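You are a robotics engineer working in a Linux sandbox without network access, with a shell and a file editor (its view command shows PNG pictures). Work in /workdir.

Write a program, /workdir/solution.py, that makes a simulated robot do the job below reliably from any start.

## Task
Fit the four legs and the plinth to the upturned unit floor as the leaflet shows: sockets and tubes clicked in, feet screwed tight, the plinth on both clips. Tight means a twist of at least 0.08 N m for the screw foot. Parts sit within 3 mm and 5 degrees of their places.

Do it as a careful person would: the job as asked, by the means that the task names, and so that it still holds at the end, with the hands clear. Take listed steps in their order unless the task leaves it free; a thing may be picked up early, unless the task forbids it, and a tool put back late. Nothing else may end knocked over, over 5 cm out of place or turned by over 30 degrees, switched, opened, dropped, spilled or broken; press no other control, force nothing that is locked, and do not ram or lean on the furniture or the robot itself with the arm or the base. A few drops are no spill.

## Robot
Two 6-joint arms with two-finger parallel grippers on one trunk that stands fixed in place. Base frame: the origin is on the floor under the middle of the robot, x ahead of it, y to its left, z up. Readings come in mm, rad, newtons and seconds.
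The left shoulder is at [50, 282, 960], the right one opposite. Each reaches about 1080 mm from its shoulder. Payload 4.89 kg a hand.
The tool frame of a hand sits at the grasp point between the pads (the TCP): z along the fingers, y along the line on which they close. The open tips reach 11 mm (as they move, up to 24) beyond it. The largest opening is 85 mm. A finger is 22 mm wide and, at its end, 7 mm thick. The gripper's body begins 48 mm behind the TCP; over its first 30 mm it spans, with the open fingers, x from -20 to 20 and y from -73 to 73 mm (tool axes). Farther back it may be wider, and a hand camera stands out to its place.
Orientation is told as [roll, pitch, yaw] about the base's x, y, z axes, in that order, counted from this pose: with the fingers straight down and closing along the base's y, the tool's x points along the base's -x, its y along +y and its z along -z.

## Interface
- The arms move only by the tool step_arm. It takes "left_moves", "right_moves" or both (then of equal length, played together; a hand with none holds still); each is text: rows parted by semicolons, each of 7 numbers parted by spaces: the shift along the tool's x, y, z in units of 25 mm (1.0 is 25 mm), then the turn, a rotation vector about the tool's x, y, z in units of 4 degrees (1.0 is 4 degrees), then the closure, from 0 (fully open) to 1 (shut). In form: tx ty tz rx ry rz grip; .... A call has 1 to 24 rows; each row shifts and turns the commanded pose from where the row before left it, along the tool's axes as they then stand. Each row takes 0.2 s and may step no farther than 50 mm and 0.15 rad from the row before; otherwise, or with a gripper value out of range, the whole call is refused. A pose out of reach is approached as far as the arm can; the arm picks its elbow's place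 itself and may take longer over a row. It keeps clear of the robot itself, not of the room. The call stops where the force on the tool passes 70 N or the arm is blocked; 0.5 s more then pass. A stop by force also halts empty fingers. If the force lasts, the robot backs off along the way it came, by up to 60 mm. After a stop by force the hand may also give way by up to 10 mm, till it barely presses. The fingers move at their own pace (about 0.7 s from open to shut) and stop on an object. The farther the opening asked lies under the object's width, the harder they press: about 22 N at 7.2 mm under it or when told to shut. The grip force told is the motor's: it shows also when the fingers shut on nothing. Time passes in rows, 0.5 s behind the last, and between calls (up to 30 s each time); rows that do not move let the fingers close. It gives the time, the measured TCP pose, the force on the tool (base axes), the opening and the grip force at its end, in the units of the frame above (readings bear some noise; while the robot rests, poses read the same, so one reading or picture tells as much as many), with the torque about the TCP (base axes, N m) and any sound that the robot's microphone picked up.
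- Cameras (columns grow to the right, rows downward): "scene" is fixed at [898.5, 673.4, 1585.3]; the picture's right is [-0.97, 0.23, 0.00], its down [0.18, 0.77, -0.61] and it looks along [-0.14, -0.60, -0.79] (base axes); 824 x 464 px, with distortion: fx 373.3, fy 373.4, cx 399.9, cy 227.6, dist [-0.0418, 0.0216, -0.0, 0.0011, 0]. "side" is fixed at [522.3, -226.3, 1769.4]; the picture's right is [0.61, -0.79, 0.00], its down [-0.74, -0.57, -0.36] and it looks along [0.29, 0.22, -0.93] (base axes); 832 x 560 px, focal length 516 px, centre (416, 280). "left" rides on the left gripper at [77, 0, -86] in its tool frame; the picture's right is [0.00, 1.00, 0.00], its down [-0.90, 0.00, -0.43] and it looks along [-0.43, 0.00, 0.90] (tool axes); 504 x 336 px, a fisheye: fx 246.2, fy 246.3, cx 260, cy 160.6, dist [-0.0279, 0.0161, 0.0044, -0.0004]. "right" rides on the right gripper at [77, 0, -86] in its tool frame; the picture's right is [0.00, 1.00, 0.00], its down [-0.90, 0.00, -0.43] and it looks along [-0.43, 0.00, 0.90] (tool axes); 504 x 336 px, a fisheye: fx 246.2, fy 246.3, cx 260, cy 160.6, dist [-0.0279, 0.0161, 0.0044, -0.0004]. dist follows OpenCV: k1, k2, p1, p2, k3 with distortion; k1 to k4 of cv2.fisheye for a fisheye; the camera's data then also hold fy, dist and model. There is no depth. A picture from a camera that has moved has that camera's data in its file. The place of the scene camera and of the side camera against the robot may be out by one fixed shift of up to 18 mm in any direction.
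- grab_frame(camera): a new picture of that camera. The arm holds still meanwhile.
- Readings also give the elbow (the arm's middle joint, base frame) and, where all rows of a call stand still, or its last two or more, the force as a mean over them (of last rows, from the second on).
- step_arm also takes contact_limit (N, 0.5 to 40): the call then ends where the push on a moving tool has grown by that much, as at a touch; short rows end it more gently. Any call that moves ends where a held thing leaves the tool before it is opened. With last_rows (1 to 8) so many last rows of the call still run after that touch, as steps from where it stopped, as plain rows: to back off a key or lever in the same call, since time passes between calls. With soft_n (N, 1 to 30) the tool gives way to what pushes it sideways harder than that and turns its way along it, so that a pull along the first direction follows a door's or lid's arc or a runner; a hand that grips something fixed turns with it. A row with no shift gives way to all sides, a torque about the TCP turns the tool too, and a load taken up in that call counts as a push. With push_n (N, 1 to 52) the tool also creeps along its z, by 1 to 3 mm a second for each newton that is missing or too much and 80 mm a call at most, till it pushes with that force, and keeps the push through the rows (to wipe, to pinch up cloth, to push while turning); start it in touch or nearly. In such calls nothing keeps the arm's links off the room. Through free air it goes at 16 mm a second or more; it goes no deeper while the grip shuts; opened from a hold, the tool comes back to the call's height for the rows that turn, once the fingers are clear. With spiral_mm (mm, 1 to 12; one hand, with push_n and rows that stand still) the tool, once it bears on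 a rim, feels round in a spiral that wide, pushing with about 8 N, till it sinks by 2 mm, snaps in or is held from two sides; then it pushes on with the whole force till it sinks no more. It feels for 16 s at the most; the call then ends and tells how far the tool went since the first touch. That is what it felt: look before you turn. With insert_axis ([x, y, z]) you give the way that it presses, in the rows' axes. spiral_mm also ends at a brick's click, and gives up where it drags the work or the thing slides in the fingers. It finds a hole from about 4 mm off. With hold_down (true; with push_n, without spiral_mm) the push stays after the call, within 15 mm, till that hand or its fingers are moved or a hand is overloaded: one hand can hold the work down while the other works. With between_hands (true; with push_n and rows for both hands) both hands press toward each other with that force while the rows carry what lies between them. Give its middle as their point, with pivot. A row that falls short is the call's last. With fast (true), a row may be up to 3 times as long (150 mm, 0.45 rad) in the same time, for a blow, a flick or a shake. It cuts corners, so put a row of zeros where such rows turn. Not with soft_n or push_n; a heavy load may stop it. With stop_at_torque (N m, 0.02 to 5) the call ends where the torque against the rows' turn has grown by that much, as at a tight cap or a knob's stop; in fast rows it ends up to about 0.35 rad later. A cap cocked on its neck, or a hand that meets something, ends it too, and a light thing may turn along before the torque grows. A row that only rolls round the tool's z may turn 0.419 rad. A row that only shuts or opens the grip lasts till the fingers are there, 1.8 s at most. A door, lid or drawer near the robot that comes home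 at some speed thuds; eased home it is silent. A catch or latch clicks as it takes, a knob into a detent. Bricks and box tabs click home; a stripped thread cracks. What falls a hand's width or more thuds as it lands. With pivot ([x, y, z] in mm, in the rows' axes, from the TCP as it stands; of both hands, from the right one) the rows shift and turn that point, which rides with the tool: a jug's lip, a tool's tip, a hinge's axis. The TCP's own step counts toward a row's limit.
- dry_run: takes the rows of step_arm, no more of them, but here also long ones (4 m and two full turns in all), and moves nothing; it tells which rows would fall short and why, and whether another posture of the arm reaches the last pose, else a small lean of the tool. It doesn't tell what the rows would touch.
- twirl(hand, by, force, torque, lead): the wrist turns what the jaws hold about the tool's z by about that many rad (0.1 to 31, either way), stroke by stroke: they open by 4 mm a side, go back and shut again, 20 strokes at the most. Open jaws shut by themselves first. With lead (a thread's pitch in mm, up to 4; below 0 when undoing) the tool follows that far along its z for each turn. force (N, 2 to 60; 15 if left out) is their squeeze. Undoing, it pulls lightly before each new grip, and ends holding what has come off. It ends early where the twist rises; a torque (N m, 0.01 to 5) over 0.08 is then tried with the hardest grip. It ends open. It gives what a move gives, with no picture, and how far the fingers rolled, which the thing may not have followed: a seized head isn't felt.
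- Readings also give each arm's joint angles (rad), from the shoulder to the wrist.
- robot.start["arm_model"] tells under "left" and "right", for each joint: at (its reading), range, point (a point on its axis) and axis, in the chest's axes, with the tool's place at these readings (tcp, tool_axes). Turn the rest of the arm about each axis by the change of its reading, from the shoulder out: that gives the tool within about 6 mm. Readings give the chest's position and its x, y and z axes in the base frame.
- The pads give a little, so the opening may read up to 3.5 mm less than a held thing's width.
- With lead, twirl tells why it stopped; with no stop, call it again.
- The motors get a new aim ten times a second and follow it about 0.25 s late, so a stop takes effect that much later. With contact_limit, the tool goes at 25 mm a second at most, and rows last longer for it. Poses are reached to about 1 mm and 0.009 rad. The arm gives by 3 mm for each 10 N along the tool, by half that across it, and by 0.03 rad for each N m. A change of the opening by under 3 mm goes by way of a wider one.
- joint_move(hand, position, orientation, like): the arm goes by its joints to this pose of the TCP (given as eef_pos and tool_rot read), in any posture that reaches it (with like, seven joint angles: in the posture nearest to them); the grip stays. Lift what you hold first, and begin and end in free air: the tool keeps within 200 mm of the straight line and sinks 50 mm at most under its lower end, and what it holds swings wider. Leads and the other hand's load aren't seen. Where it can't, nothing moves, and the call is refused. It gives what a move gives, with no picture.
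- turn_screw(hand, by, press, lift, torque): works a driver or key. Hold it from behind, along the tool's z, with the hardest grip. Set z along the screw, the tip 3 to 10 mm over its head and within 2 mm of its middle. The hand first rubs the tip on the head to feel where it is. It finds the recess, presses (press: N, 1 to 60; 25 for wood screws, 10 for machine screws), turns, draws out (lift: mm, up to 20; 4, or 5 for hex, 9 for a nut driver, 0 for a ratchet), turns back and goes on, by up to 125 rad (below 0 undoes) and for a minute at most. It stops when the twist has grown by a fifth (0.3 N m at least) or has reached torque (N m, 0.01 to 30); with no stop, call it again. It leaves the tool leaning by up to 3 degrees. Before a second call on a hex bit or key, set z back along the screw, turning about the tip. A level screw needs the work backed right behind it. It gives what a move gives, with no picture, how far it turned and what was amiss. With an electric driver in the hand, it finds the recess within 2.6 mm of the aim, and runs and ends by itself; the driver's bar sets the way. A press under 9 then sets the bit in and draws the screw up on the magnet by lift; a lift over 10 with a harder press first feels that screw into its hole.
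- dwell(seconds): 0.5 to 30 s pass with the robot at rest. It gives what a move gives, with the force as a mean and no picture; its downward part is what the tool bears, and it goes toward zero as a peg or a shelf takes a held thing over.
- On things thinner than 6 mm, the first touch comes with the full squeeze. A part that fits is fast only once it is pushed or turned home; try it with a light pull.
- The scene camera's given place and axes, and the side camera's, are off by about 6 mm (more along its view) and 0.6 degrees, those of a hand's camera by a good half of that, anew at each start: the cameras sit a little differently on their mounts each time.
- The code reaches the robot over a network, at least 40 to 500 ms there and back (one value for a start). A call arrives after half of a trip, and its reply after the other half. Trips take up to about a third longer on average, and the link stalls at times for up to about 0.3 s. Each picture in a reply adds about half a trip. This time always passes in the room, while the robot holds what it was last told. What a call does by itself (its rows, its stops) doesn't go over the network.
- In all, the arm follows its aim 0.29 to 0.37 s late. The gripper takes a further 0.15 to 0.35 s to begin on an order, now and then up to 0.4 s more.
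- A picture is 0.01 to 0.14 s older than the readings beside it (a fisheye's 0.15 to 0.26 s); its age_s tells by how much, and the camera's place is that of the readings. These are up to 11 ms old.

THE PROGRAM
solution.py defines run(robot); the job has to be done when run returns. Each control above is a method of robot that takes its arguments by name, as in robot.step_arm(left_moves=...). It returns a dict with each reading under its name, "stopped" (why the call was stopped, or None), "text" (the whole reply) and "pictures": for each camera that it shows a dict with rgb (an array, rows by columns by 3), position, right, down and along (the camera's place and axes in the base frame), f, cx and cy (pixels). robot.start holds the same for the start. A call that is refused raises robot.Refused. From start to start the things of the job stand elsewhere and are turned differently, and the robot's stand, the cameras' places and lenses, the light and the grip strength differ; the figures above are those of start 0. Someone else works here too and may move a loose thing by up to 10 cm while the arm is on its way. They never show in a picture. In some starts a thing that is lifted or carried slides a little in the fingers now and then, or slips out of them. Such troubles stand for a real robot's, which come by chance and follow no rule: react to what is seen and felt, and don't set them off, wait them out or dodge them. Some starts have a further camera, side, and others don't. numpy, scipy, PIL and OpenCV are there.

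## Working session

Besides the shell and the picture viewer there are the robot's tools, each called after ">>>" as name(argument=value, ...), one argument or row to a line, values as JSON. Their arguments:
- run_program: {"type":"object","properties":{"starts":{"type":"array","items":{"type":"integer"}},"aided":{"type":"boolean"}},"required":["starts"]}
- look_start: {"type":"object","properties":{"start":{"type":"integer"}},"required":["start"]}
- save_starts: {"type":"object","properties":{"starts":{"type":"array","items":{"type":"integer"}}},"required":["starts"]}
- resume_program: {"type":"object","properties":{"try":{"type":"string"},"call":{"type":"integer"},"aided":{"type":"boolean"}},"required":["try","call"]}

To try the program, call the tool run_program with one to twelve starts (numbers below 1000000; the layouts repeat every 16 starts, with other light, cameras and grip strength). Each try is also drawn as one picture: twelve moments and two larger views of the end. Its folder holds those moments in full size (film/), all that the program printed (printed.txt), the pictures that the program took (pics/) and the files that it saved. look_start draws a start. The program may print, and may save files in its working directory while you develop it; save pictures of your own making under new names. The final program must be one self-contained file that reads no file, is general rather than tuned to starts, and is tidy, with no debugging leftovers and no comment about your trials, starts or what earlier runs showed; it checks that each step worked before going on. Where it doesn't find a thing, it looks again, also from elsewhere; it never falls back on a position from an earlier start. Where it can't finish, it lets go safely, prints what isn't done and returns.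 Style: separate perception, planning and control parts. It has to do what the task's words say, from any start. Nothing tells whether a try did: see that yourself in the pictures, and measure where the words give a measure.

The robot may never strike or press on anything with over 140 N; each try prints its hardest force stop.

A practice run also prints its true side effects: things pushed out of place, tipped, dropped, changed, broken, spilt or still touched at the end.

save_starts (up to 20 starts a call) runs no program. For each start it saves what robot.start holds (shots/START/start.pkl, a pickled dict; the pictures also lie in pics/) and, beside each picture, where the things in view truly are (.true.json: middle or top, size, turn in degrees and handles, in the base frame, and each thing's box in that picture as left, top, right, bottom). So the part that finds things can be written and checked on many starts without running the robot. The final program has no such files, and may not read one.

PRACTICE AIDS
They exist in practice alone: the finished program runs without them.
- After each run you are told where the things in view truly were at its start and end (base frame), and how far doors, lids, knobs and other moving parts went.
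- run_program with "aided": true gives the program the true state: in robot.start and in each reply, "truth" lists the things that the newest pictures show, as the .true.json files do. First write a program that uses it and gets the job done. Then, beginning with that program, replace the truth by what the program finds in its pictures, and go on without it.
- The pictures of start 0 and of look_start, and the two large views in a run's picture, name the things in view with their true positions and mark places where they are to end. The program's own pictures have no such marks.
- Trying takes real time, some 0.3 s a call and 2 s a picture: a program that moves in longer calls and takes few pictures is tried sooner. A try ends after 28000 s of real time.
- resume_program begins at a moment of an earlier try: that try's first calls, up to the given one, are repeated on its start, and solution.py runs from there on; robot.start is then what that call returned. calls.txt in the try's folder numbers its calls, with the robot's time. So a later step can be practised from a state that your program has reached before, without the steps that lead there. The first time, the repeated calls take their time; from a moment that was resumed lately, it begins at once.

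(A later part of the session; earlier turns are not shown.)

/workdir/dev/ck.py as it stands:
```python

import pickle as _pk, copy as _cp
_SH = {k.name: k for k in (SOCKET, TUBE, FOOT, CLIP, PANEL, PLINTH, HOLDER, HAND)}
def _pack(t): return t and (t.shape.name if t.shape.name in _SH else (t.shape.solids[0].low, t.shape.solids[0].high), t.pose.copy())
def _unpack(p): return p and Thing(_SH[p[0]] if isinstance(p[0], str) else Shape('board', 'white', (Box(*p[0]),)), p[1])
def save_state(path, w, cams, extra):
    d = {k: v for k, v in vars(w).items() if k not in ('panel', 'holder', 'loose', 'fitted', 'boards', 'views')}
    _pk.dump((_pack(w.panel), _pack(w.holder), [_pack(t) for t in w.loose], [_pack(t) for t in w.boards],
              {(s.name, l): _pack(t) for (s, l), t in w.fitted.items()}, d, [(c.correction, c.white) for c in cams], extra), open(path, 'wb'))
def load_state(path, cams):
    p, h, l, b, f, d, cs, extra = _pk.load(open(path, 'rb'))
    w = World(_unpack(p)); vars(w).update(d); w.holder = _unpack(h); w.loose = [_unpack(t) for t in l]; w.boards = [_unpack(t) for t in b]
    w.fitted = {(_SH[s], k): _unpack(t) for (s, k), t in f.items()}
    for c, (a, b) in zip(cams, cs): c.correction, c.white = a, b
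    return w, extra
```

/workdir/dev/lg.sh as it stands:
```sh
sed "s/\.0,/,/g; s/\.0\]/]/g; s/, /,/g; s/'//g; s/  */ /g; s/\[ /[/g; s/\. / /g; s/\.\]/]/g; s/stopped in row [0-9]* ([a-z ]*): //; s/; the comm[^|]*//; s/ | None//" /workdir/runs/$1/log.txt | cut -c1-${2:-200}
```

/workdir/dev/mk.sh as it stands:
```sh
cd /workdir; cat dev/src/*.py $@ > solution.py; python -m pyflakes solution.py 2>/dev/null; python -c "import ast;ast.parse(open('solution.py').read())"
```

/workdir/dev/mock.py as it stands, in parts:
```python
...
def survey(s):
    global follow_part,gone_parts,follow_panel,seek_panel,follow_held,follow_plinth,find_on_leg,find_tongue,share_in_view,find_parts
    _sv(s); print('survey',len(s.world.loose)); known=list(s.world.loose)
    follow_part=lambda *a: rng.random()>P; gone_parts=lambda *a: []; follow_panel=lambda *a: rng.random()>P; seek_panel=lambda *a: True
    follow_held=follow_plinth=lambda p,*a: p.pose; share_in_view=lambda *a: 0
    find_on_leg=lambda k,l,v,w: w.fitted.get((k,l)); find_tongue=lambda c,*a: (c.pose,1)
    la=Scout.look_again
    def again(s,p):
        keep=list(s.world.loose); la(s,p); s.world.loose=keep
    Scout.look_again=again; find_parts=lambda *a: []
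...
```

```bash
cd /workdir; sed -i 's/find_on_leg,find_tongue,share_in_view,find_parts$/find_on_leg,find_tongue,share_in_view,find_parts,clip_is_askew/; s/find_tongue=lambda c,\*a: (c.pose,1)/find_tongue=lambda c,*a: (c.pose,1); clip_is_askew=lambda *a: rng.random()<.4/' dev/mock.py; (timeout 500 python dev/mock.py 10 0.03 1 | tail -25 | cut -c1-150); grep -c CRASH /tmp/mock/log.txt; grep STEP /tmp/mock/log.txt | tail -22 | cut -c1-80; bash dev/mk.sh dev/ck.py dev/hooks.py
```

```text
survey 15
Setback: the socket did not click in
Setback: the panel is not where it was
Setback: the socket did not click in
Setback: things round the clip are no longer as they were
Setback: things round the foot are no longer as they were
Setback: heard a thud
Done: the four legs and the plinth are fitted.
sim 1693s cpu 34s 928
0
[321 t504] STEP fit the clip of leg 1
[343 t547] STEP fit the clip of leg 1
[365 t578] STEP fit the clip of leg 2
[386 t610] STEP fit the foot of leg 1
[428 t700] STEP fit the foot of leg 1
[448 t724] STEP tighten the foot of leg 1
[514 t872] STEP fit the foot of leg 2
[535 t900] STEP tighten the foot of leg 2
[590 t1014] STEP fit the foot of leg 3
[610 t1037] STEP tighten the foot of leg 3
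[667 t1159] STEP fit the foot of leg 4
[688 t1189] STEP tighten the foot of leg 4
[753 t1324] STEP turn the clip of leg 1 outward
[776 t1374] STEP turn the clip of leg 1 outward
[799 t1416] STEP turn the clip of leg 1 outward
[805 t1428] STEP turn the clip of leg 2 outward
[823 t1469] STEP turn the clip of leg 1 outward
[832 t1496] STEP turn the clip of leg 2 outward
[857 t1544] STEP turn the clip of leg 2 outward
[880 t1585] STEP turn the clip of leg 2 outward
[887 t1598] STEP hang the plinth on its clips
[913 t1650] STEP check the finished work
```

>>> run_program(
  starts=[186,307,325,347,367,382,393,400,417,434,455,476],
  aided=true,
)

```text
start 186: the program ran to its end; ended at 1609 s after 761 calls; force stops 0; side effects: none; picture: runs/033_start186/film.png
truly, at the start (base frame, mm): unit floor panel middle [810.0, 50.0, 731.0], turned -90.0 degrees; plinth clip middle [635.0, -185.0, 735.0], turned 55.0 degrees; plinth clip middle [877.0, -256.0, 735.0], turned -60.0 degrees; sage plinth middle [810.0, -351.0, 796.0], turned -180.0 degrees; leg socket middle [641.0, 391.0, 741.0], turned 83.0 degrees; leg socket middle [640.0, 278.0, 741.0], turned -37.0 degrees; leg socket middle [810.0, 247.0, 741.0], turned -31.0 degrees; leg socket middle [998.0, 240.0, 741.0], turned -74.0 degrees; leg tube middle [751.0, 486.0, 782.0], turned 10.0 degrees; leg tube middle [892.0, 286.0, 782.0], turned -62.0 degrees; leg tube middle [1038.0, 158.0, 782.0], turned -7.0 degrees; leg tube middle [962.0, 452.0, 782.0], turned 48.0 degrees; screw foot middle [629.0, -62.0, 741.0], turned 93.0 degrees; screw foot middle [712.0, -279.0, 741.0], turned -121.0 degrees; screw foot middle [738.0, -169.0, 741.0], turned 133.0 degrees; screw foot middle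 [898.0, -165.0, 741.0], turned -92.0 degrees
truly, at the end (base frame, mm): unit floor panel middle [813.0, 39.0, 731.0], turned -97.0 degrees; plinth clip middle [902.0, 125.0, 785.0], turned -97.0 degrees; plinth clip middle [879.0, -64.0, 785.0], turned -97.0 degrees; sage plinth middle [924.0, 27.0, 810.0], turned -97.0 degrees; leg socket middle [895.0, 125.0, 749.0], turned -20.0 degrees; leg socket middle [873.0, -63.0, 749.0], turned -46.0 degrees; leg socket middle [730.0, -46.0, 749.0], turned 136.0 degrees; leg socket middle [753.0, 142.0, 749.0], turned -130.0 degrees; leg tube middle [895.0, 125.0, 808.0], turned -168.0 degrees; leg tube middle [873.0, -63.0, 808.0], turned 152.0 degrees; leg tube middle [730.0, -46.0, 808.0], turned 173.0 degrees; leg tube middle [753.0, 142.0, 808.0], turned -14.0 degrees; screw foot middle [895.0, 125.0, 869.0], turned -40.0 degrees; screw foot middle [753.0, 142.0, 869.0], turned -107.0 degrees; screw foot middle [873.0, -63.0, 869.0], turned 24.0 degrees; screw foot middle [730.0, -46.0, 869.0], turned 108.0 degrees
Done: the four legs and the plinth are fitted.

start 307: the program ran to its end; ended at 1515 s after 766 calls; force stops 0; side effects: none; picture: runs/033_start307/film.png
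truly, at the start (base frame, mm): unit floor panel middle [714.0, -29.0, 731.0], turned -88.0 degrees; plinth clip middle [822.0, -276.0, 735.0], turned 68.0 degrees; plinth clip middle [780.0, -387.0, 735.0], turned -106.0 degrees; sage plinth middle [710.0, -451.0, 796.0], turned -180.0 degrees; leg socket middle [593.0, 367.0, 741.0], turned -108.0 degrees; leg socket middle [595.0, 205.0, 747.0], turned -90.0 degrees; leg socket middle [689.0, 374.0, 741.0], turned -154.0 degrees; leg socket middle [739.0, 252.0, 741.0], turned -98.0 degrees; leg tube middle [945.0, 113.0, 782.0], turned -155.0 degrees; leg tube middle [767.0, 322.0, 782.0], turned 5.0 degrees; leg tube middle [821.0, 195.0, 782.0], turned -46.0 degrees; leg tube middle [931.0, 355.0, 782.0], turned -171.0 degrees; screw foot middle [681.0, -290.0, 741.0], turned -114.0 degrees; screw foot middle [575.0, -293.0, 741.0], turned -13.0 degrees; screw foot middle [527.0, -212.0, 741.0], turned -83.0 degrees; screw foot middle [691.0, -382.0, 741.0], turned -74.0 degrees
truly, at the end (base frame, mm): unit floor panel middle [713.0, -29.0, 731.0], turned -88.0 degrees; plinth clip middle [789.0, 69.0, 785.0], turned -88.0 degrees; plinth clip middle [795.0, -121.0, 785.0], turned -88.0 degrees; sage plinth middle [826.0, -25.0, 810.0], turned -88.0 degrees; leg socket middle [788.0, -121.0, 749.0], turned 102.0 degrees; leg socket middle [782.0, 69.0, 749.0], turned 137.0 degrees; leg socket middle [644.0, -126.0, 749.0], turned 137.0 degrees; leg socket middle [638.0, 64.0, 749.0], turned -179.0 degrees; leg tube middle [638.0, 64.0, 808.0], turned 160.0 degrees; leg tube middle [788.0, -121.0, 808.0], turned -155.0 degrees; leg tube middle [782.0, 69.0, 808.0], turned 177.0 degrees; leg tube middle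 [644.0, -126.0, 808.0], turned 124.0 degrees; screw foot middle [644.0, -126.0, 869.0], turned -127.0 degrees; screw foot middle [782.0, 69.0, 869.0], turned -114.0 degrees; screw foot middle [788.0, -121.0, 869.0], turned 153.0 degrees; screw foot middle [638.0, 64.0, 869.0], turned -74.0 degrees
Done: the four legs and the plinth are fitted.

start 325: the program ran to its end; ended at 1404 s after 731 calls; force stops 0; side effects: none; picture: runs/033_start325/film.png
truly, at the start (base frame, mm): unit floor panel middle [760.0, 0.0, 731.0], turned -90.0 degrees; plinth clip middle [605.0, -315.0, 735.0], turned -167.0 degrees; plinth clip middle [904.0, -338.0, 735.0], turned -91.0 degrees; sage plinth middle [760.0, -401.0, 796.0], turned -180.0 degrees; leg socket middle [996.0, 174.0, 741.0], turned 87.0 degrees; leg socket middle [725.0, 406.0, 741.0], turned -122.0 degrees; leg socket middle [986.0, 346.0, 741.0], turned -176.0 degrees; leg socket middle [899.0, 301.0, 741.0], turned -95.0 degrees; leg tube middle [572.0, 210.0, 782.0], turned 113.0 degrees; leg tube middle [830.0, 214.0, 782.0], turned 19.0 degrees; leg tube middle [1044.0, 428.0, 782.0], turned -91.0 degrees; leg tube middle [838.0, 403.0, 782.0], turned 81.0 degrees; screw foot middle [602.0, -201.0, 741.0], turned -100.0 degrees; screw foot middle [720.0, -296.0, 741.0], turned 155.0 degrees; screw foot middle [705.0, -204.0, 741.0], turned 174.0 degrees; screw foot middle [872.0, -254.0, 741.0], turned -127.0 degrees
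truly, at the end (base frame, mm): unit floor panel middle [760.0, 0.0, 731.0], turned -90.0 degrees; plinth clip middle [839.0, 95.0, 785.0], turned -90.0 degrees; plinth clip middle [839.0, -95.0, 785.0], turned -90.0 degrees; sage plinth middle [873.0, -1.0, 810.0], turned -90.0 degrees; leg socket middle [688.0, -95.0, 749.0], turned -85.0 degrees; leg socket middle [688.0, 95.0, 749.0], turned 118.0 degrees; leg socket middle [832.0, -95.0, 749.0], turned 29.0 degrees; leg socket middle [832.0, 95.0, 749.0], turned -44.0 degrees; leg tube middle [832.0, 95.0, 808.0], turned 172.0 degrees; leg tube middle [688.0, 95.0, 808.0], turned -31.0 degrees; leg tube middle [688.0, -95.0, 808.0], turned 82.0 degrees; leg tube middle [832.0, -95.0, 808.0], turned -77.0 degrees; screw foot middle [832.0, 95.0, 869.0], turned -10.0 degrees; screw foot middle [832.0, -95.0, 869.0], turned 44.0 degrees; screw foot middle [688.0, 95.0, 869.0], turned 158.0 degrees; screw foot middle [688.0, -95.0, 869.0], turned 100.0 degrees
Done: the four legs and the plinth are fitted.

start 347: the program ran to its end; ended at 1429 s after 761 calls; force stops 0; side effects: none; picture: runs/033_start347/film.png
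truly, at the start (base frame, mm): unit floor panel middle [779.0, -14.0, 731.0], turned -90.0 degrees; plinth clip middle [877.0, -225.0, 735.0], turned 89.0 degrees; plinth clip middle [798.0, -337.0, 735.0], turned 179.0 degrees; sage plinth middle [810.0, -401.0, 796.0], turned -180.0 degrees; leg socket middle [789.0, 197.0, 741.0], turned 103.0 degrees; leg socket middle [693.0, 199.0, 741.0], turned 168.0 degrees; leg socket middle [909.0, 441.0, 741.0], turned -131.0 degrees; leg socket middle [855.0, 326.0, 741.0], turned -89.0 degrees; leg tube middle [980.0, 43.0, 784.0], turned -5.0 degrees; leg tube middle [883.0, 188.0, 782.0], turned -179.0 degrees; leg tube middle [992.0, 147.0, 782.0], turned 49.0 degrees; leg tube middle [949.0, 217.0, 782.0], turned -89.0 degrees; screw foot middle [690.0, -209.0, 741.0], turned -90.0 degrees; screw foot middle [668.0, -310.0, 741.0], turned 37.0 degrees; screw foot middle [938.0, -341.0, 741.0], turned -83.0 degrees; screw foot middle [801.0, -259.0, 741.0], turned -175.0 degrees
truly, at the end (base frame, mm): unit floor panel middle [779.0, -14.0, 731.0], turned -90.0 degrees; plinth clip middle [858.0, -108.0, 785.0], turned -90.0 degrees; plinth clip middle [857.0, 82.0, 785.0], turned -90.0 degrees; sage plinth middle [891.0, -13.0, 810.0], turned -90.0 degrees; leg socket middle [706.0, 81.0, 749.0], turned -39.0 degrees; leg socket middle [852.0, -108.0, 749.0], turned 103.0 degrees; leg socket middle [850.0, 82.0, 749.0], turned -152.0 degrees; leg socket middle [708.0, -109.0, 749.0], turned -148.0 degrees; leg tube middle [706.0, 81.0, 808.0], turned -150.0 degrees; leg tube middle [852.0, -108.0, 808.0], turned 24.0 degrees; leg tube middle [708.0, -109.0, 808.0], turned -14.0 degrees; leg tube middle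 [850.0, 82.0, 808.0], turned -96.0 degrees; screw foot middle [850.0, 82.0, 869.0], turned -65.0 degrees; screw foot middle [851.0, -108.0, 869.0], turned -85.0 degrees; screw foot middle [706.0, 81.0, 869.0], turned 168.0 degrees; screw foot middle [708.0, -109.0, 869.0], turned 160.0 degrees
Setback: the panel is not where it was
Done: the four legs and the plinth are fitted.

start 367: the program ran to its end; ended at 1712 s after 849 calls; force stops 0; side effects: none; picture: runs/033_start367/film.png
truly, at the start (base frame, mm): unit floor panel middle [760.0, 0.0, 731.0], turned -90.0 degrees; plinth clip middle [826.0, -225.0, 735.0], turned 37.0 degrees; plinth clip middle [581.0, -339.0, 735.0], turned -6.0 degrees; sage plinth middle [760.0, -401.0, 796.0], turned -180.0 degrees; leg socket middle [583.0, 290.0, 741.0], turned 75.0 degrees; leg socket middle [647.0, 439.0, 741.0], turned -38.0 degrees; leg socket middle [796.0, 292.0, 741.0], turned -73.0 degrees; leg socket middle [995.0, 249.0, 741.0], turned -83.0 degrees; leg tube middle [973.0, 119.0, 782.0], turned -55.0 degrees; leg tube middle [909.0, 196.0, 782.0], turned 112.0 degrees; leg tube middle [971.0, 54.0, 782.0], turned 15.0 degrees; leg tube middle [901.0, 396.0, 782.0], turned -63.0 degrees; screw foot middle [616.0, -209.0, 741.0], turned 172.0 degrees; screw foot middle [657.0, -306.0, 741.0], turned -88.0 degrees; screw foot middle [723.0, -212.0, 741.0], turned 155.0 degrees; screw foot middle [804.0, -329.0, 741.0], turned -119.0 degrees
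truly, at the end (base frame, mm): unit floor panel middle [760.0, 0.0, 731.0], turned -90.0 degrees; plinth clip middle [839.0, 95.0, 785.0], turned -90.0 degrees; plinth clip middle [838.0, -95.0, 785.0], turned -90.0 degrees; sage plinth middle [872.0, 1.0, 810.0], turned -90.0 degrees; leg socket middle [832.0, -95.0, 749.0], turned 65.0 degrees; leg socket middle [832.0, 95.0, 749.0], turned 119.0 degrees; leg socket middle [688.0, 95.0, 749.0], turned -131.0 degrees; leg socket middle [688.0, -95.0, 749.0], turned -149.0 degrees; leg tube middle [688.0, 95.0, 808.0], turned -78.0 degrees; leg tube middle [832.0, -95.0, 808.0], turned -28.0 degrees; leg tube middle [688.0, -95.0, 808.0], turned -7.0 degrees; leg tube middle [832.0, 95.0, 808.0], turned 97.0 degrees; screw foot middle [832.0, 95.0, 869.0], turned 25.0 degrees; screw foot middle [832.0, -95.0, 869.0], turned 152.0 degrees; screw foot middle [688.0, 95.0, 869.0], turned 141.0 degrees; screw foot middle [688.0, -95.0, 869.0], turned -135.0 degrees
Setback: the tube did not click in
Setback: the tube did not click in
Setback: the tube did not click in
Setback: things round the foot are no longer as they were
Done: the four legs and the plinth are fitted.

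start 382: the program ran to its end; ended at 2170 s after 1084 calls; force stops 0; side effects: none; picture: runs/033_start382/film.png
truly, at the start (base frame, mm): unit floor panel middle [725.0, 17.0, 731.0], turned -178.0 degrees; plinth clip middle [804.0, -202.0, 735.0], turned 8.0 degrees; plinth clip middle [827.0, -313.0, 735.0], turned 171.0 degrees; sage plinth middle [760.0, -401.0, 796.0], turned -180.0 degrees; leg socket middle [645.0, 345.0, 747.0], turned -90.0 degrees; leg socket middle [572.0, 225.0, 741.0], turned 112.0 degrees; leg socket middle [721.0, 411.0, 741.0], turned -171.0 degrees; leg socket middle [1084.0, 181.0, 741.0], turned 27.0 degrees; leg tube middle [809.0, 303.0, 782.0], turned 106.0 degrees; leg tube middle [974.0, 73.0, 782.0], turned 5.0 degrees; leg tube middle [966.0, 154.0, 782.0], turned -18.0 degrees; leg tube middle [816.0, 395.0, 782.0], turned -178.0 degrees; screw foot middle [605.0, -204.0, 741.0], turned 23.0 degrees; screw foot middle [629.0, -330.0, 741.0], turned 60.0 degrees; screw foot middle [725.0, -215.0, 741.0], turned -82.0 degrees; screw foot middle [731.0, -330.0, 741.0], turned -61.0 degrees
truly, at the end (base frame, mm): unit floor panel middle [723.0, 18.0, 731.0], turned -178.0 degrees; plinth clip middle [821.0, -57.0, 785.0], turned -178.0 degrees; plinth clip middle [632.0, -65.0, 785.0], turned -177.0 degrees; sage plinth middle [729.0, -95.0, 810.0], turned -178.0 degrees; leg socket middle [821.0, -50.0, 749.0], turned 117.0 degrees; leg socket middle [632.0, -58.0, 749.0], turned -28.0 degrees; leg socket middle [815.0, 94.0, 749.0], turned 124.0 degrees; leg socket middle [625.0, 86.0, 749.0], turned -20.0 degrees; leg tube middle [815.0, 94.0, 808.0], turned 67.0 degrees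; leg tube middle [632.0, -58.0, 808.0], turned -132.0 degrees; leg tube middle [625.0, 86.0, 808.0], turned 124.0 degrees; leg tube middle [821.0, -50.0, 808.0], turned 31.0 degrees; screw foot middle [821.0, -50.0, 869.0], turned -98.0 degrees; screw foot middle [815.0, 94.0, 869.0], turned 51.0 degrees; screw foot middle [632.0, -58.0, 869.0], turned 172.0 degrees; screw foot middle [626.0, 86.0, 869.0], turned -63.0 degrees
Setback: a move was stopped: stopped in row 2 (left hand): the arm was blocked (forearm on something outside); the commanded pose is now the measured one
Setback: a move was stopped: stopped in row 2 (left hand): the arm was blocked (forearm on something outside); the commanded pose is now the measured one
Setback: the part slipped out of the fingers
Setback: things round the tube are no longer as they were
Setback: things round the foot are no longer as they were
Done: the four legs and the plinth are fitted.

start 393: the program ran to its end; ended at 1557 s after 749 calls; force stops 0; side effects: none; picture: runs/033_start393/film.png
truly, at the start (base frame, mm): unit floor panel middle [645.0, -73.0, 731.0], turned -5.0 degrees; plinth clip middle [855.0, 23.0, 735.0], turned 3.0 degrees; plinth clip middle [992.0, -92.0, 735.0], turned -79.0 degrees; sage plinth middle [1051.0, -90.0, 796.0], turned -90.0 degrees; leg socket middle [310.0, -15.0, 741.0], turned 177.0 degrees; leg socket middle [404.0, -263.0, 741.0], turned 11.0 degrees; leg socket middle [334.0, 90.0, 741.0], turned 177.0 degrees; leg socket middle [429.0, 85.0, 741.0], turned 0.0 degrees; leg tube middle [420.0, -36.0, 782.0], turned -10.0 degrees; leg tube middle [269.0, 173.0, 782.0], turned 19.0 degrees; leg tube middle [218.0, -232.0, 782.0], turned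 15.0 degrees; leg tube middle [410.0, 155.0, 782.0], turned 25.0 degrees; screw foot middle [870.0, -227.0, 741.0], turned 121.0 degrees; screw foot middle [970.0, -205.0, 741.0], turned -52.0 degrees; screw foot middle [854.0, -141.0, 741.0], turned -5.0 degrees; screw foot middle [867.0, -60.0, 741.0], turned -14.0 degrees
truly, at the end (base frame, mm): unit floor panel middle [643.0, -73.0, 731.0], turned -4.0 degrees; plinth clip middle [744.0, -2.0, 785.0], turned -4.0 degrees; plinth clip middle [555.0, 12.0, 785.0], turned -4.0 degrees; sage plinth middle [653.0, 39.0, 810.0], turned -4.0 degrees; leg socket middle [733.0, -152.0, 749.0], turned 106.0 degrees; leg socket middle [543.0, -138.0, 749.0], turned 57.0 degrees; leg socket middle [744.0, -9.0, 749.0], turned 54.0 degrees; leg socket middle [554.0, 6.0, 749.0], turned 94.0 degrees; leg tube middle [543.0, -138.0, 808.0], turned -67.0 degrees; leg tube middle [744.0, -9.0, 808.0], turned -108.0 degrees; leg tube middle [733.0, -152.0, 808.0], turned -32.0 degrees; leg tube middle [554.0, 6.0, 808.0], turned 107.0 degrees; screw foot middle [744.0, -9.0, 869.0], turned 8.0 degrees; screw foot middle [544.0, -138.0, 869.0], turned -80.0 degrees; screw foot middle [733.0, -152.0, 869.0], turned -40.0 degrees; screw foot middle [554.0, 6.0, 869.0], turned 94.0 degrees
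Done: the four legs and the plinth are fitted.

start 400: the program ran to its end; ended at 1766 s after 874 calls; force stops 0; side effects: none; picture: runs/033_start400/film.png
truly, at the start (base frame, mm): unit floor panel middle [835.0, 85.0, 731.0], turned -97.0 degrees; plinth clip middle [927.0, -158.0, 735.0], turned -134.0 degrees; plinth clip middle [919.0, -269.0, 735.0], turned 164.0 degrees; sage plinth middle [810.0, -351.0, 796.0], turned -180.0 degrees; leg socket middle [745.0, 458.0, 741.0], turned 5.0 degrees; leg socket middle [893.0, 445.0, 741.0], turned -141.0 degrees; leg socket middle [634.0, 196.0, 741.0], turned 84.0 degrees; leg socket middle [785.0, 305.0, 747.0], turned -90.0 degrees; leg tube middle [916.0, 292.0, 782.0], turned 166.0 degrees; leg tube middle [914.0, 364.0, 782.0], turned 7.0 degrees; leg tube middle [618.0, 313.0, 782.0], turned 9.0 degrees; leg tube middle [979.0, 444.0, 782.0], turned -141.0 degrees; screw foot middle [665.0, -151.0, 741.0], turned 100.0 degrees; screw foot middle [679.0, -273.0, 741.0], turned -56.0 degrees; screw foot middle [753.0, -150.0, 741.0], turned -27.0 degrees; screw foot middle [799.0, -270.0, 741.0], turned 62.0 degrees
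truly, at the end (base frame, mm): unit floor panel middle [814.0, 73.0, 731.0], turned -105.0 degrees; plinth clip middle [915.0, 144.0, 785.0], turned -105.0 degrees; plinth clip middle [866.0, -40.0, 785.0], turned -105.0 degrees; sage plinth middle [923.0, 43.0, 810.0], turned -105.0 degrees; leg socket middle [720.0, 0.0, 749.0], turned -102.0 degrees; leg socket middle [770.0, 183.0, 749.0], turned 165.0 degrees; leg socket middle [909.0, 146.0, 749.0], turned 55.0 degrees; leg socket middle [859.0, -38.0, 749.0], turned -83.0 degrees; leg tube middle [720.0, 0.0, 808.0], turned 99.0 degrees; leg tube middle [770.0, 183.0, 808.0], turned -47.0 degrees; leg tube middle [909.0, 146.0, 808.0], turned -21.0 degrees; leg tube middle [859.0, -38.0, 808.0], turned -140.0 degrees; screw foot middle [909.0, 146.0, 869.0], turned 104.0 degrees; screw foot middle [859.0, -38.0, 869.0], turned 42.0 degrees; screw foot middle [770.0, 183.0, 869.0], turned -42.0 degrees; screw foot middle [720.0, 0.0, 869.0], turned 44.0 degrees
Setback: the socket is no longer between the fingers
Setback: the part slipped out of the fingers
Setback: the plinth is not to be seen in the hand
Setback: the plinth is not to be seen in the hand
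Setback: the plinth is not to be seen in the hand
Setback: the plinth is no longer between the fingers
Done: the four legs and the plinth are fitted.

start 417: the program ran to its end; ended at 1666 s after 810 calls; force stops 0; side effects: none; picture: runs/033_start417/film.png
truly, at the start (base frame, mm): unit floor panel middle [710.0, 0.0, 731.0], turned -90.0 degrees; plinth clip middle [787.0, -220.0, 735.0], turned 97.0 degrees; plinth clip middle [824.0, -318.0, 735.0], turned -77.0 degrees; sage plinth middle [710.0, -401.0, 796.0], turned -180.0 degrees; leg socket middle [575.0, 467.0, 741.0], turned 62.0 degrees; leg socket middle [588.0, 191.0, 742.0], turned -80.0 degrees; leg socket middle [685.0, 345.0, 747.0], turned -90.0 degrees; leg socket middle [595.0, 345.0, 747.0], turned 103.0 degrees; leg tube middle [910.0, 163.0, 782.0], turned 146.0 degrees; leg tube middle [883.0, 286.0, 782.0], turned -169.0 degrees; leg tube middle [797.0, 406.0, 782.0], turned -43.0 degrees; leg tube middle [947.0, 350.0, 782.0], turned 115.0 degrees; screw foot middle [572.0, -221.0, 741.0], turned 37.0 degrees; screw foot middle [584.0, -316.0, 741.0], turned -138.0 degrees; screw foot middle [701.0, -217.0, 741.0], turned -114.0 degrees; screw foot middle [673.0, -311.0, 741.0], turned -104.0 degrees
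truly, at the end (base frame, mm): unit floor panel middle [710.0, 0.0, 731.0], turned -90.0 degrees; plinth clip middle [788.0, 95.0, 785.0], turned -90.0 degrees; plinth clip middle [788.0, -95.0, 785.0], turned -90.0 degrees; sage plinth middle [822.0, 1.0, 810.0], turned -90.0 degrees; leg socket middle [782.0, 95.0, 749.0], turned -126.0 degrees; leg socket middle [638.0, -94.0, 749.0], turned -93.0 degrees; leg socket middle [638.0, 96.0, 749.0], turned 134.0 degrees; leg socket middle [782.0, -95.0, 749.0], turned -60.0 degrees; leg tube middle [638.0, -94.0, 808.0], turned 83.0 degrees; leg tube middle [782.0, -95.0, 808.0], turned 39.0 degrees; leg tube middle [782.0, 95.0, 808.0], turned 135.0 degrees; leg tube middle [638.0, 96.0, 808.0], turned 56.0 degrees; screw foot middle [782.0, -95.0, 869.0], turned -83.0 degrees; screw foot middle [782.0, 95.0, 869.0], turned 168.0 degrees; screw foot middle [638.0, -94.0, 869.0], turned -150.0 degrees; screw foot middle [638.0, 96.0, 869.0], turned -105.0 degrees
Setback: the panel is not where it was
Setback: things round the foot are no longer as they were
Done: the four legs and the plinth are fitted.

start 434: the program ran to its end; ended at 1531 s after 729 calls; force stops 0; side effects: none; picture: runs/033_start434/film.png
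truly, at the start (base frame, mm): unit floor panel middle [823.0, 24.0, 731.0], turned -90.0 degrees; plinth clip middle [859.0, -189.0, 735.0], turned 107.0 degrees; plinth clip middle [958.0, -287.0, 735.0], turned 92.0 degrees; sage plinth middle [810.0, -351.0, 796.0], turned -180.0 degrees; leg socket middle [692.0, 463.0, 741.0], turned 105.0 degrees; leg socket middle [634.0, 323.0, 741.0], turned 45.0 degrees; leg socket middle [784.0, 453.0, 742.0], turned 1.0 degrees; leg socket middle [840.0, 249.0, 741.0], turned 93.0 degrees; leg tube middle [1101.0, 232.0, 782.0], turned -128.0 degrees; leg tube middle [629.0, 182.0, 782.0], turned -91.0 degrees; leg tube middle [971.0, 370.0, 782.0], turned 150.0 degrees; leg tube middle [1084.0, 420.0, 782.0], turned 137.0 degrees; screw foot middle [630.0, 32.0, 741.0], turned 4.0 degrees; screw foot middle [692.0, -275.0, 741.0], turned -53.0 degrees; screw foot middle [718.0, -184.0, 741.0], turned 69.0 degrees; screw foot middle [792.0, -290.0, 741.0], turned -86.0 degrees
truly, at the end (base frame, mm): unit floor panel middle [801.0, 26.0, 731.0], turned -96.0 degrees; plinth clip middle [870.0, -76.0, 785.0], turned -96.0 degrees; plinth clip middle [889.0, 113.0, 785.0], turned -96.0 degrees; sage plinth middle [913.0, 15.0, 810.0], turned -96.0 degrees; leg socket middle [864.0, -76.0, 749.0], turned 147.0 degrees; leg socket middle [739.0, 128.0, 749.0], turned -26.0 degrees; leg socket middle [720.0, -61.0, 749.0], turned -80.0 degrees; leg socket middle [883.0, 113.0, 749.0], turned -174.0 degrees; leg tube middle [739.0, 128.0, 808.0], turned -167.0 degrees; leg tube middle [864.0, -76.0, 808.0], turned 52.0 degrees; leg tube middle [882.0, 113.0, 808.0], turned -120.0 degrees; leg tube middle [720.0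, -61.0, 808.0], turned 76.0 degrees; screw foot middle [882.0, 113.0, 869.0], turned 118.0 degrees; screw foot middle [864.0, -76.0, 869.0], turned 139.0 degrees; screw foot middle [720.0, -61.0, 869.0], turned 40.0 degrees; screw foot middle [739.0, 128.0, 869.0], turned -64.0 degrees
Done: the four legs and the plinth are fitted.

start 455: the program ran to its end; ended at 1492 s after 755 calls; force stops 0; side effects: none; picture: runs/033_start455/film.png
truly, at the start (base frame, mm): unit floor panel middle [760.0, 0.0, 731.0], turned -90.0 degrees; plinth clip middle [877.0, -236.0, 735.0], turned 179.0 degrees; plinth clip middle [851.0, -323.0, 735.0], turned -88.0 degrees; sage plinth middle [760.0, -401.0, 796.0], turned -180.0 degrees; leg socket middle [573.0, 406.0, 741.0], turned 154.0 degrees; leg socket middle [588.0, 206.0, 742.0], turned 37.0 degrees; leg socket middle [754.0, 405.0, 741.0], turned 0.0 degrees; leg socket middle [794.0, 283.0, 741.0], turned -61.0 degrees; leg tube middle [910.0, 196.0, 782.0], turned 79.0 degrees; leg tube middle [844.0, 424.0, 782.0], turned -97.0 degrees; leg tube middle [870.0, 333.0, 782.0], turned 88.0 degrees; leg tube middle [954.0, 344.0, 782.0], turned -175.0 degrees; screw foot middle [626.0, -196.0, 741.0], turned -103.0 degrees; screw foot middle [664.0, -285.0, 741.0], turned -3.0 degrees; screw foot middle [793.0, -213.0, 741.0], turned -136.0 degrees; screw foot middle [765.0, -318.0, 741.0], turned -97.0 degrees
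truly, at the end (base frame, mm): unit floor panel middle [760.0, 1.0, 731.0], turned -90.0 degrees; plinth clip middle [838.0, -95.0, 785.0], turned -90.0 degrees; plinth clip middle [838.0, 95.0, 785.0], turned -90.0 degrees; sage plinth middle [872.0, 1.0, 810.0], turned -90.0 degrees; leg socket middle [832.0, 95.0, 749.0], turned -44.0 degrees; leg socket middle [831.0, -95.0, 749.0], turned 137.0 degrees; leg socket middle [687.0, -94.0, 749.0], turned -91.0 degrees; leg socket middle [688.0, 96.0, 749.0], turned -124.0 degrees; leg tube middle [688.0, 96.0, 808.0], turned 22.0 degrees; leg tube middle [832.0, 95.0, 808.0], turned 70.0 degrees; leg tube middle [831.0, -95.0, 808.0], turned -176.0 degrees; leg tube middle [687.0, -94.0, 808.0], turned 110.0 degrees; screw foot middle [832.0, 95.0, 869.0], turned 112.0 degrees; screw foot middle [831.0, -95.0, 869.0], turned 136.0 degrees; screw foot middle [687.0, -94.0, 869.0], turned -168.0 degrees; screw foot middle [688.0, 96.0, 869.0], turned -110.0 degrees
Done: the four legs and the plinth are fitted.

start 476: the program ran to its end; ended at 2039 s after 870 calls; force stops 0; side effects: none; picture: runs/033_start476/film.png
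truly, at the start (base frame, mm): unit floor panel middle [810.0, 0.0, 731.0], turned -90.0 degrees; plinth clip middle [880.0, -206.0, 735.0], turned -84.0 degrees; plinth clip middle [614.0, -134.0, 735.0], turned 13.0 degrees; sage plinth middle [810.0, -401.0, 796.0], turned -180.0 degrees; leg socket middle [884.0, 343.0, 741.0], turned -122.0 degrees; leg socket middle [818.0, 440.0, 741.0], turned 144.0 degrees; leg socket middle [897.0, 251.0, 741.0], turned 104.0 degrees; leg socket middle [785.0, 255.0, 747.0], turned -90.0 degrees; leg tube middle [1000.0, 167.0, 782.0], turned -34.0 degrees; leg tube middle [671.0, 421.0, 782.0], turned 127.0 degrees; leg tube middle [995.0, 41.0, 782.0], turned 39.0 degrees; leg tube middle [918.0, 427.0, 782.0], turned -19.0 degrees; screw foot middle [727.0, -235.0, 741.0], turned 118.0 degrees; screw foot middle [627.0, -263.0, 741.0], turned 82.0 degrees; screw foot middle [753.0, -340.0, 741.0], turned 172.0 degrees; screw foot middle [884.0, -297.0, 741.0], turned -19.0 degrees
truly, at the end (base frame, mm): unit floor panel middle [796.0, 2.0, 731.0], turned -94.0 degrees; plinth clip middle [880.0, 92.0, 785.0], turned -94.0 degrees; plinth clip middle [868.0, -98.0, 785.0], turned -94.0 degrees; sage plinth middle [908.0, -5.0, 810.0], turned -94.0 degrees; leg socket middle [862.0, -97.0, 749.0], turned 78.0 degrees; leg socket middle [730.0, 101.0, 749.0], turned 73.0 degrees; leg socket middle [718.0, -88.0, 749.0], turned 0.0 degrees; leg socket middle [874.0, 92.0, 749.0], turned -147.0 degrees; leg tube middle [730.0, 101.0, 808.0], turned -78.0 degrees; leg tube middle [874.0, 92.0, 808.0], turned 56.0 degrees; leg tube middle [718.0, -88.0, 808.0], turned -14.0 degrees; leg tube middle [862.0, -97.0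, 808.0], turned -178.0 degrees; screw foot middle [862.0, -97.0, 869.0], turned -3.0 degrees; screw foot middle [874.0, 92.0, 869.0], turned 63.0 degrees; screw foot middle [718.0, -88.0, 869.0], turned -178.0 degrees; screw foot middle [730.0, 101.0, 869.0], turned -31.0 degrees
Setback: things round the socket are no longer as they were
Setback: the part slipped out of the fingers
Setback: the part slipped out of the fingers
Done: the four legs and the plinth are fitted.
```

```bash
cd /workdir; for s in 382 400; do echo == $s; bash dev/lg.sh 033_start$s 200 | grep -v "onleg" | grep -B7 -A5 "SAYS Setback" | grep -v "checked" | head -90; done
```

```text
== 382
[106 t189] ! the force on the tool changed by as much as was asked; the c 
[106 t189] feel 4.0 True [0.68 -0.45 0 ] [0.9 0 -1.1]
[109 t193] STEP fit the socket of leg 4
[109 t193] PICK socket [1084 180 741] T1 left lean 40 cost 4.4 open 62.0
[113 t200] see True socket [1085 181 741] err[0.5 -0.4 -0.1] T1/0
[116 t203] see True socket [1085 181 742] err[0.8 0.3 0.8] T1/0
[122 t212] ! the arm was blocked (forearm on something outside)| None 
[122 t212] SAYS Setback: a move was stopped: the arm was blocked (forearm on something outside)
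[138 t249] again [1084 179 779] [0,0,0,0,0] []
[138 t249] STEP fit the socket of leg 4
[138 t249] PICK socket [1084 181 741] T1 left lean 40 cost 8.4 open 62.0
[144 t268] see True socket [1084 181 741] err[0.5 -0.2 0.1] T1/0
[147 t271] see True socket [1085 181 742] err[0.6 0.2 0.8] T1/0
[152 t279] ! the arm was blocked (forearm on something outside)| None 
[152 t279] SAYS Setback: a move was stopped: the arm was blocked (forearm on something outside)
[168 t317] again [1084 179 781] [0,0,0,0,0] []
[168 t317] STEP fit the socket of leg 4
[168 t317] PICK tube [816 395 781] T0 left lean 16 cost 0.5 open 53.0
[175 t336] see True tube [816 396 781] err[0.2 0.6 -0.7] T0/0
[178 t338] see True tube [816 396 782] err[0.3 0.6 -0 ] T0/0
--
[244 t479] STEP fit the socket of leg 4
[244 t479] PICK tube [966 154 783] T1 left lean 24 cost 0.8 open 53.0
[249 t495] see True tube [966 154 783] err[0 0.1 0.6] T1/0
[253 t499] see True tube [966 154 783] err[0.1 0.2 0.7] T1/0
[257 t505] see True tube [966 154 783] err[0.1 0.2 0.7] T1/0
[259 t510] SETDOWN tube [920 120 720]
[260 t512] ! the held thing left the tool| None 
[260 t512] SAYS Setback: the part slipped out of the fingers
[276 t554] panel True panel [725 17 730] err[0.2 -0.1 -0.8] T0/0 dyaw-0.5
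[291 t589] again [918 122 862] [0,0,0,0,0] [tube [1036 132 738] err[1 -0.7 -1.1] T90/90]
[291 t589] STEP fit the socket of leg 4
[291 t589] PICK socket [1084 181 741] T1 left lean -48 cost 5.5 open 62.0
--
[381 t751] press [630.8 -57.1 845 ] [0.5 0.4 1.6] 36.4
[382 t752] feel 4.0 False [0.52 -0.4 0 ] [1.3 -1.6 0.3]
[385 t756] STEP fit the tube of leg 4
[385 t756] PICK tube [1036 132 738] T90 left lean 60 cost 2.8 open 53.0
[388 t761] see True tube [1039 138 737] err[2.1 0.3 -2.1] T90/90
[392 t766] see True tube [1039 138 737] err[2.2 0.1 -2.1] T89/90
[396 t771] see False tube [1039 138 737] err[2.2 0.1 -2.1] T89/90
[396 t771] SAYS Setback: things round the tube are no longer as they were
[413 t816] again [1004 148 744] [0,0,0,0,0] [tube [1037 138 738] err[0.1 -0.4 -0.9] T90/90]
[413 t816] STEP fit the tube of leg 4
[413 t816] PICK tube [1037 138 738] T90 left lean 60 cost 6.7 open 53.0
[419 t833] see True tube [1037 138 738] err[0.1 -0.4 -1 ] T91/90
[422 t836] see True tube [1037 138 738] err[0.3 -0.3 -0.9] T90/90
--
[545 t1070] see True clip [827 -314 735] err[0.4 -1.4 0.4] T3/0 dyaw0.4
[550 t1080] panel True panel [725 17 730] err[0.2 -0.1 -0.8] T0/0 dyaw-0.5
[550 t1080] held clip [638 -55 906] err[0.2 0.3 0 ] T0/2 dyaw0.4 -> [0.2 0.3 0 ] T0/2 dyaw0.4
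[555 t1089] STEP fit the foot of leg 1
[555 t1089] PICK foot [629 -330 740] T1 right lean 0 cost 0.8 open 72.0
[559 t1096] see True foot [629 -330 740] err[0.2 0.2 -1.1] T1/0
[562 t1100] see False foot [629 -330 740] err[-30.8 -74.8 -1.1] T1/0
[562 t1100] SAYS Setback: things round the foot are no longer as they were
[580 t1147] again [629 -329 801] [0,0,0,0,0] []
[580 t1147] STEP fit the foot of leg 1
[580 t1147] PICK foot [605 -204 740] T0 right lean 0 cost 0.8 open 72.0
[585 t1164] see True foot [605 -204 740] err[0.1 -0.2 -1.1] T0/0
[588 t1167] see True foot [605 -204 740] err[0.2 -0 -1.2] T0/0
== 400
[76 t142] press [892 -17.6 769.6] [-0.4 0.6 1.4] 47.0
[77 t143] feel 4.0 False [0.12 -0.05 0.1 ] [-0.9 1 0.1]
[80 t147] STEP fit the socket of leg 3
[80 t147] PICK socket [893 445 740] T1 left lean 0 cost 0.7 open 62.0
[83 t153] see True socket [893 445 740] err[0.3 -0.2 -1.2] T1/0
[86 t156] see True socket [893 445 740] err[0.3 -0.2 -0.9] T1/0
[90 t161] see True socket [894 445 741] err[0.5 -0.1 -0.4] T1/0
[92 t165] SAYS Setback: the socket is no longer between the fingers
[93 t166] ! the held thing left the tool| None 
[93 t166] SAYS Setback: the part slipped out of the fingers
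[111 t211] again [893 445 795] [0,0,0,0,0] [socket [744 458 739] err[-1.1 -0.1 -2.1] T27/27]
[111 t211] STEP fit the socket of leg 3
[111 t211] PICK socket [887 433 741] T1 left lean 8 cost 0.8 open 62.0
[116 t228] see True socket [887 434 741] err[0.1 -0.5 -0.4] T1/0
[119 t231] see True socket [887 434 740] err[0.5 -0.5 -0.6] T1/0
--
[748 t1454] clip 0.5 clip [866 -39 784] err[0 -0.3 -1.1] T0/0 dyaw0.3
[748 t1454] STEP hang the plinth on its clips
[748 t1454] PICK plinth [810 -355 795] T0 right lean 32 cost 2.5 open 32.0
[751 t1459] see True plinth [810 -351 795] err[0.2 -0.3 -0.8] T0/0 dyaw-0.0
[756 t1466] see True plinth [810 -351 795] err[0.1 -0.2 -0.8] T0/0 dyaw0.1
[769 t1504] panel True panel [814 73 730] err[-0.1 -0.4 -0.9] T0/0 dyaw-0.0
[769 t1504] plinth plinth [933 42 840] err[-0.5 -2.2 28.1] T0/0 dyaw-0.0 -> False
[769 t1504] SAYS Setback: the plinth is not to be seen in the hand
[770 t1506] STEP hang the plinth on its clips
[778 t1524] panel True panel [814 73 730] err[-0.1 -0.4 -0.9] T0/0 dyaw-0.0
[778 t1524] plinth plinth [933 40 840] err[-0.3 -1.9 28 ] T0/1 dyaw0.1 -> False
[778 t1524] SAYS Setback: the plinth is not to be seen in the hand
[779 t1526] STEP hang the plinth on its clips
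[787 t1544] panel True panel [814 73 730] err[-0.1 -0.4 -0.9] T0/0 dyaw-0.0
[787 t1544] plinth plinth [933 41 840] err[-0.5 -1.4 28 ] T0/0 dyaw0.0 -> False
[787 t1544] SAYS Setback: the plinth is not to be seen in the hand
[788 t1546] STEP hang the plinth on its clips
[788 t1546] SETDOWN plinth False
[794 t1571] ! the force on the tool changed by as much as was asked; the 
[794 t1571] SAYS Setback: the plinth is no longer between the fingers
[812 t1616] again [804 -356 893] [0,0,0,0,0] []
[812 t1616] STEP turn the clip of leg 1 outward
[820 t1636] clip 0.7 clip [915 144 784] err[-0.3 -0.3 -0.9] T0/0 dyaw0.7
[820 t1636] STEP turn the clip of leg 2 outward
[828 t1658] clip 1.2 clip [866 -40 784] err[-0 -0.7 -0.9] T0/0 dyaw1.1
```

```bash
cd /workdir; for s in 367 347 417; do echo == $s; bash dev/lg.sh 033_start$s 200 | grep -v "onleg" | grep -B6 -A3 "SAYS Setback: the" | grep -v "checked" | head -50; done
```

```text
== 367
[191 t316] see True tube [971 54 781] err[0.3 0.2 -1.3] T1/0
[194 t319] see True tube [971 54 781] err[0.5 0.2 -0.9] T1/0
[198 t324] see True tube [972 54 781] err[0.7 0.2 -0.7] T1/0
[203 t334] panel True panel [760 -1 730] err[-0.3 -0.5 -0.8] T0/0 dyaw-0.0
[203 t334] held tube [688 -96 853] err[1 -0.5 -0.9] T0/1 -> [2.7 -1.6 -0.5] T1/1
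[205 t353] press [678.9 -86.1 865.2] [-2 -3.4 9.2] 36.8
[206 t355] SAYS Setback: the tube did not click in
[219 t381] panel True panel [760 0 730] err[-0.4 0.1 -0.8] T0/0 dyaw0.1
[230 t406] again [679 -85 865] [0,0,0,0,0] []
[230 t406] STEP fit the tube of leg 4
[233 t412] panel True panel [760 0 730] err[-0.4 0.1 -0.8] T0/0 dyaw0.1
[233 t412] held tube [688 -95 854] err[2.9 -1.8 0.1] T0/3 -> [2.9 -1.8 0.1] T0/3
[235 t431] press [677.2 -95 865.7] [3.2 0.1 8.5] 36.8
[236 t433] SAYS Setback: the tube did not click in
[249 t459] panel True panel [760 0 730] err[-0.4 0.1 -0.8] T0/0 dyaw0.1
[260 t483] again [676 -95 866] [0,0,0,0,0] []
[260 t483] STEP fit the tube of leg 4
[263 t491] panel True panel [760 0 730] err[-0.4 0.1 -0.8] T0/0 dyaw0.1
[263 t491] held tube [688 -95 853] err[3.8 -2.8 0.2] T0/5 -> [3.8 -2.8 0.2] T0/5
[265 t510] press [683.2 -85.4 865.8] [-3.6 -0.7 9 ] 36.5
[266 t512] SAYS Setback: the tube did not click in
[279 t538] panel True panel [760 0 730] err[-0.4 0.1 -0.8] T0/0 dyaw0.1
[290 t562] again [684 -85 866] [0,0,0,0,0] []
== 347
[104 t188] STEP fit the socket of leg 3
[104 t188] PICK socket [790 197 740] T27 left lean 16 cost 1.0 open 62.0
[107 t194] see True socket [789 197 741] err[0.5 -0.3 -0.3] T27/27
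[110 t198] see True socket [789 197 741] err[0.4 -0.5 -0.2] T26/27
[114 t202] see True socket [789 196 741] err[0.2 -0.7 0.1] T26/27
[119 t209] panel False panel [780 -14 730] err[0.7 -0.8 -0.8] T0/0 dyaw0.2
[119 t209] SAYS Setback: the panel is not where it was
[132 t239] panel True panel [780 -14 730] err[0.7 -0.8 -0.8] T0/0 dyaw0.2
[143 t264] again [705 83 803] [0,0,0,0,0] [tube [884 187 781] err[1.1 -1 -1 ] T2/0]
== 417
[86 t172] STEP fit the socket of leg 3
[86 t172] PICK socket [685 346 747] T2 left lean 8 cost 0.6 open 62.0
[90 t181] see True socket [685 346 747] err[0.5 0.8 -0.1] T2/0
[94 t186] see True socket [685 346 747] err[0.5 0.8 0.4] T2/0
[98 t192] see True socket [685 346 747] err[0.4 1.1 0.5] T2/0
[105 t202] panel False panel [710 0 730] err[0 0.2 -0.9] T0/0 dyaw-0.1
[105 t202] SAYS Setback: the panel is not where it was
[118 t235] panel True panel [710 0 730] err[0 0.2 -0.9] T0/0 dyaw-0.1
[129 t263] again [636 96 801] [0,0,0,0,0] [socket [588 191 742] err[0.1 0.4 -0.1] T24/23]
```

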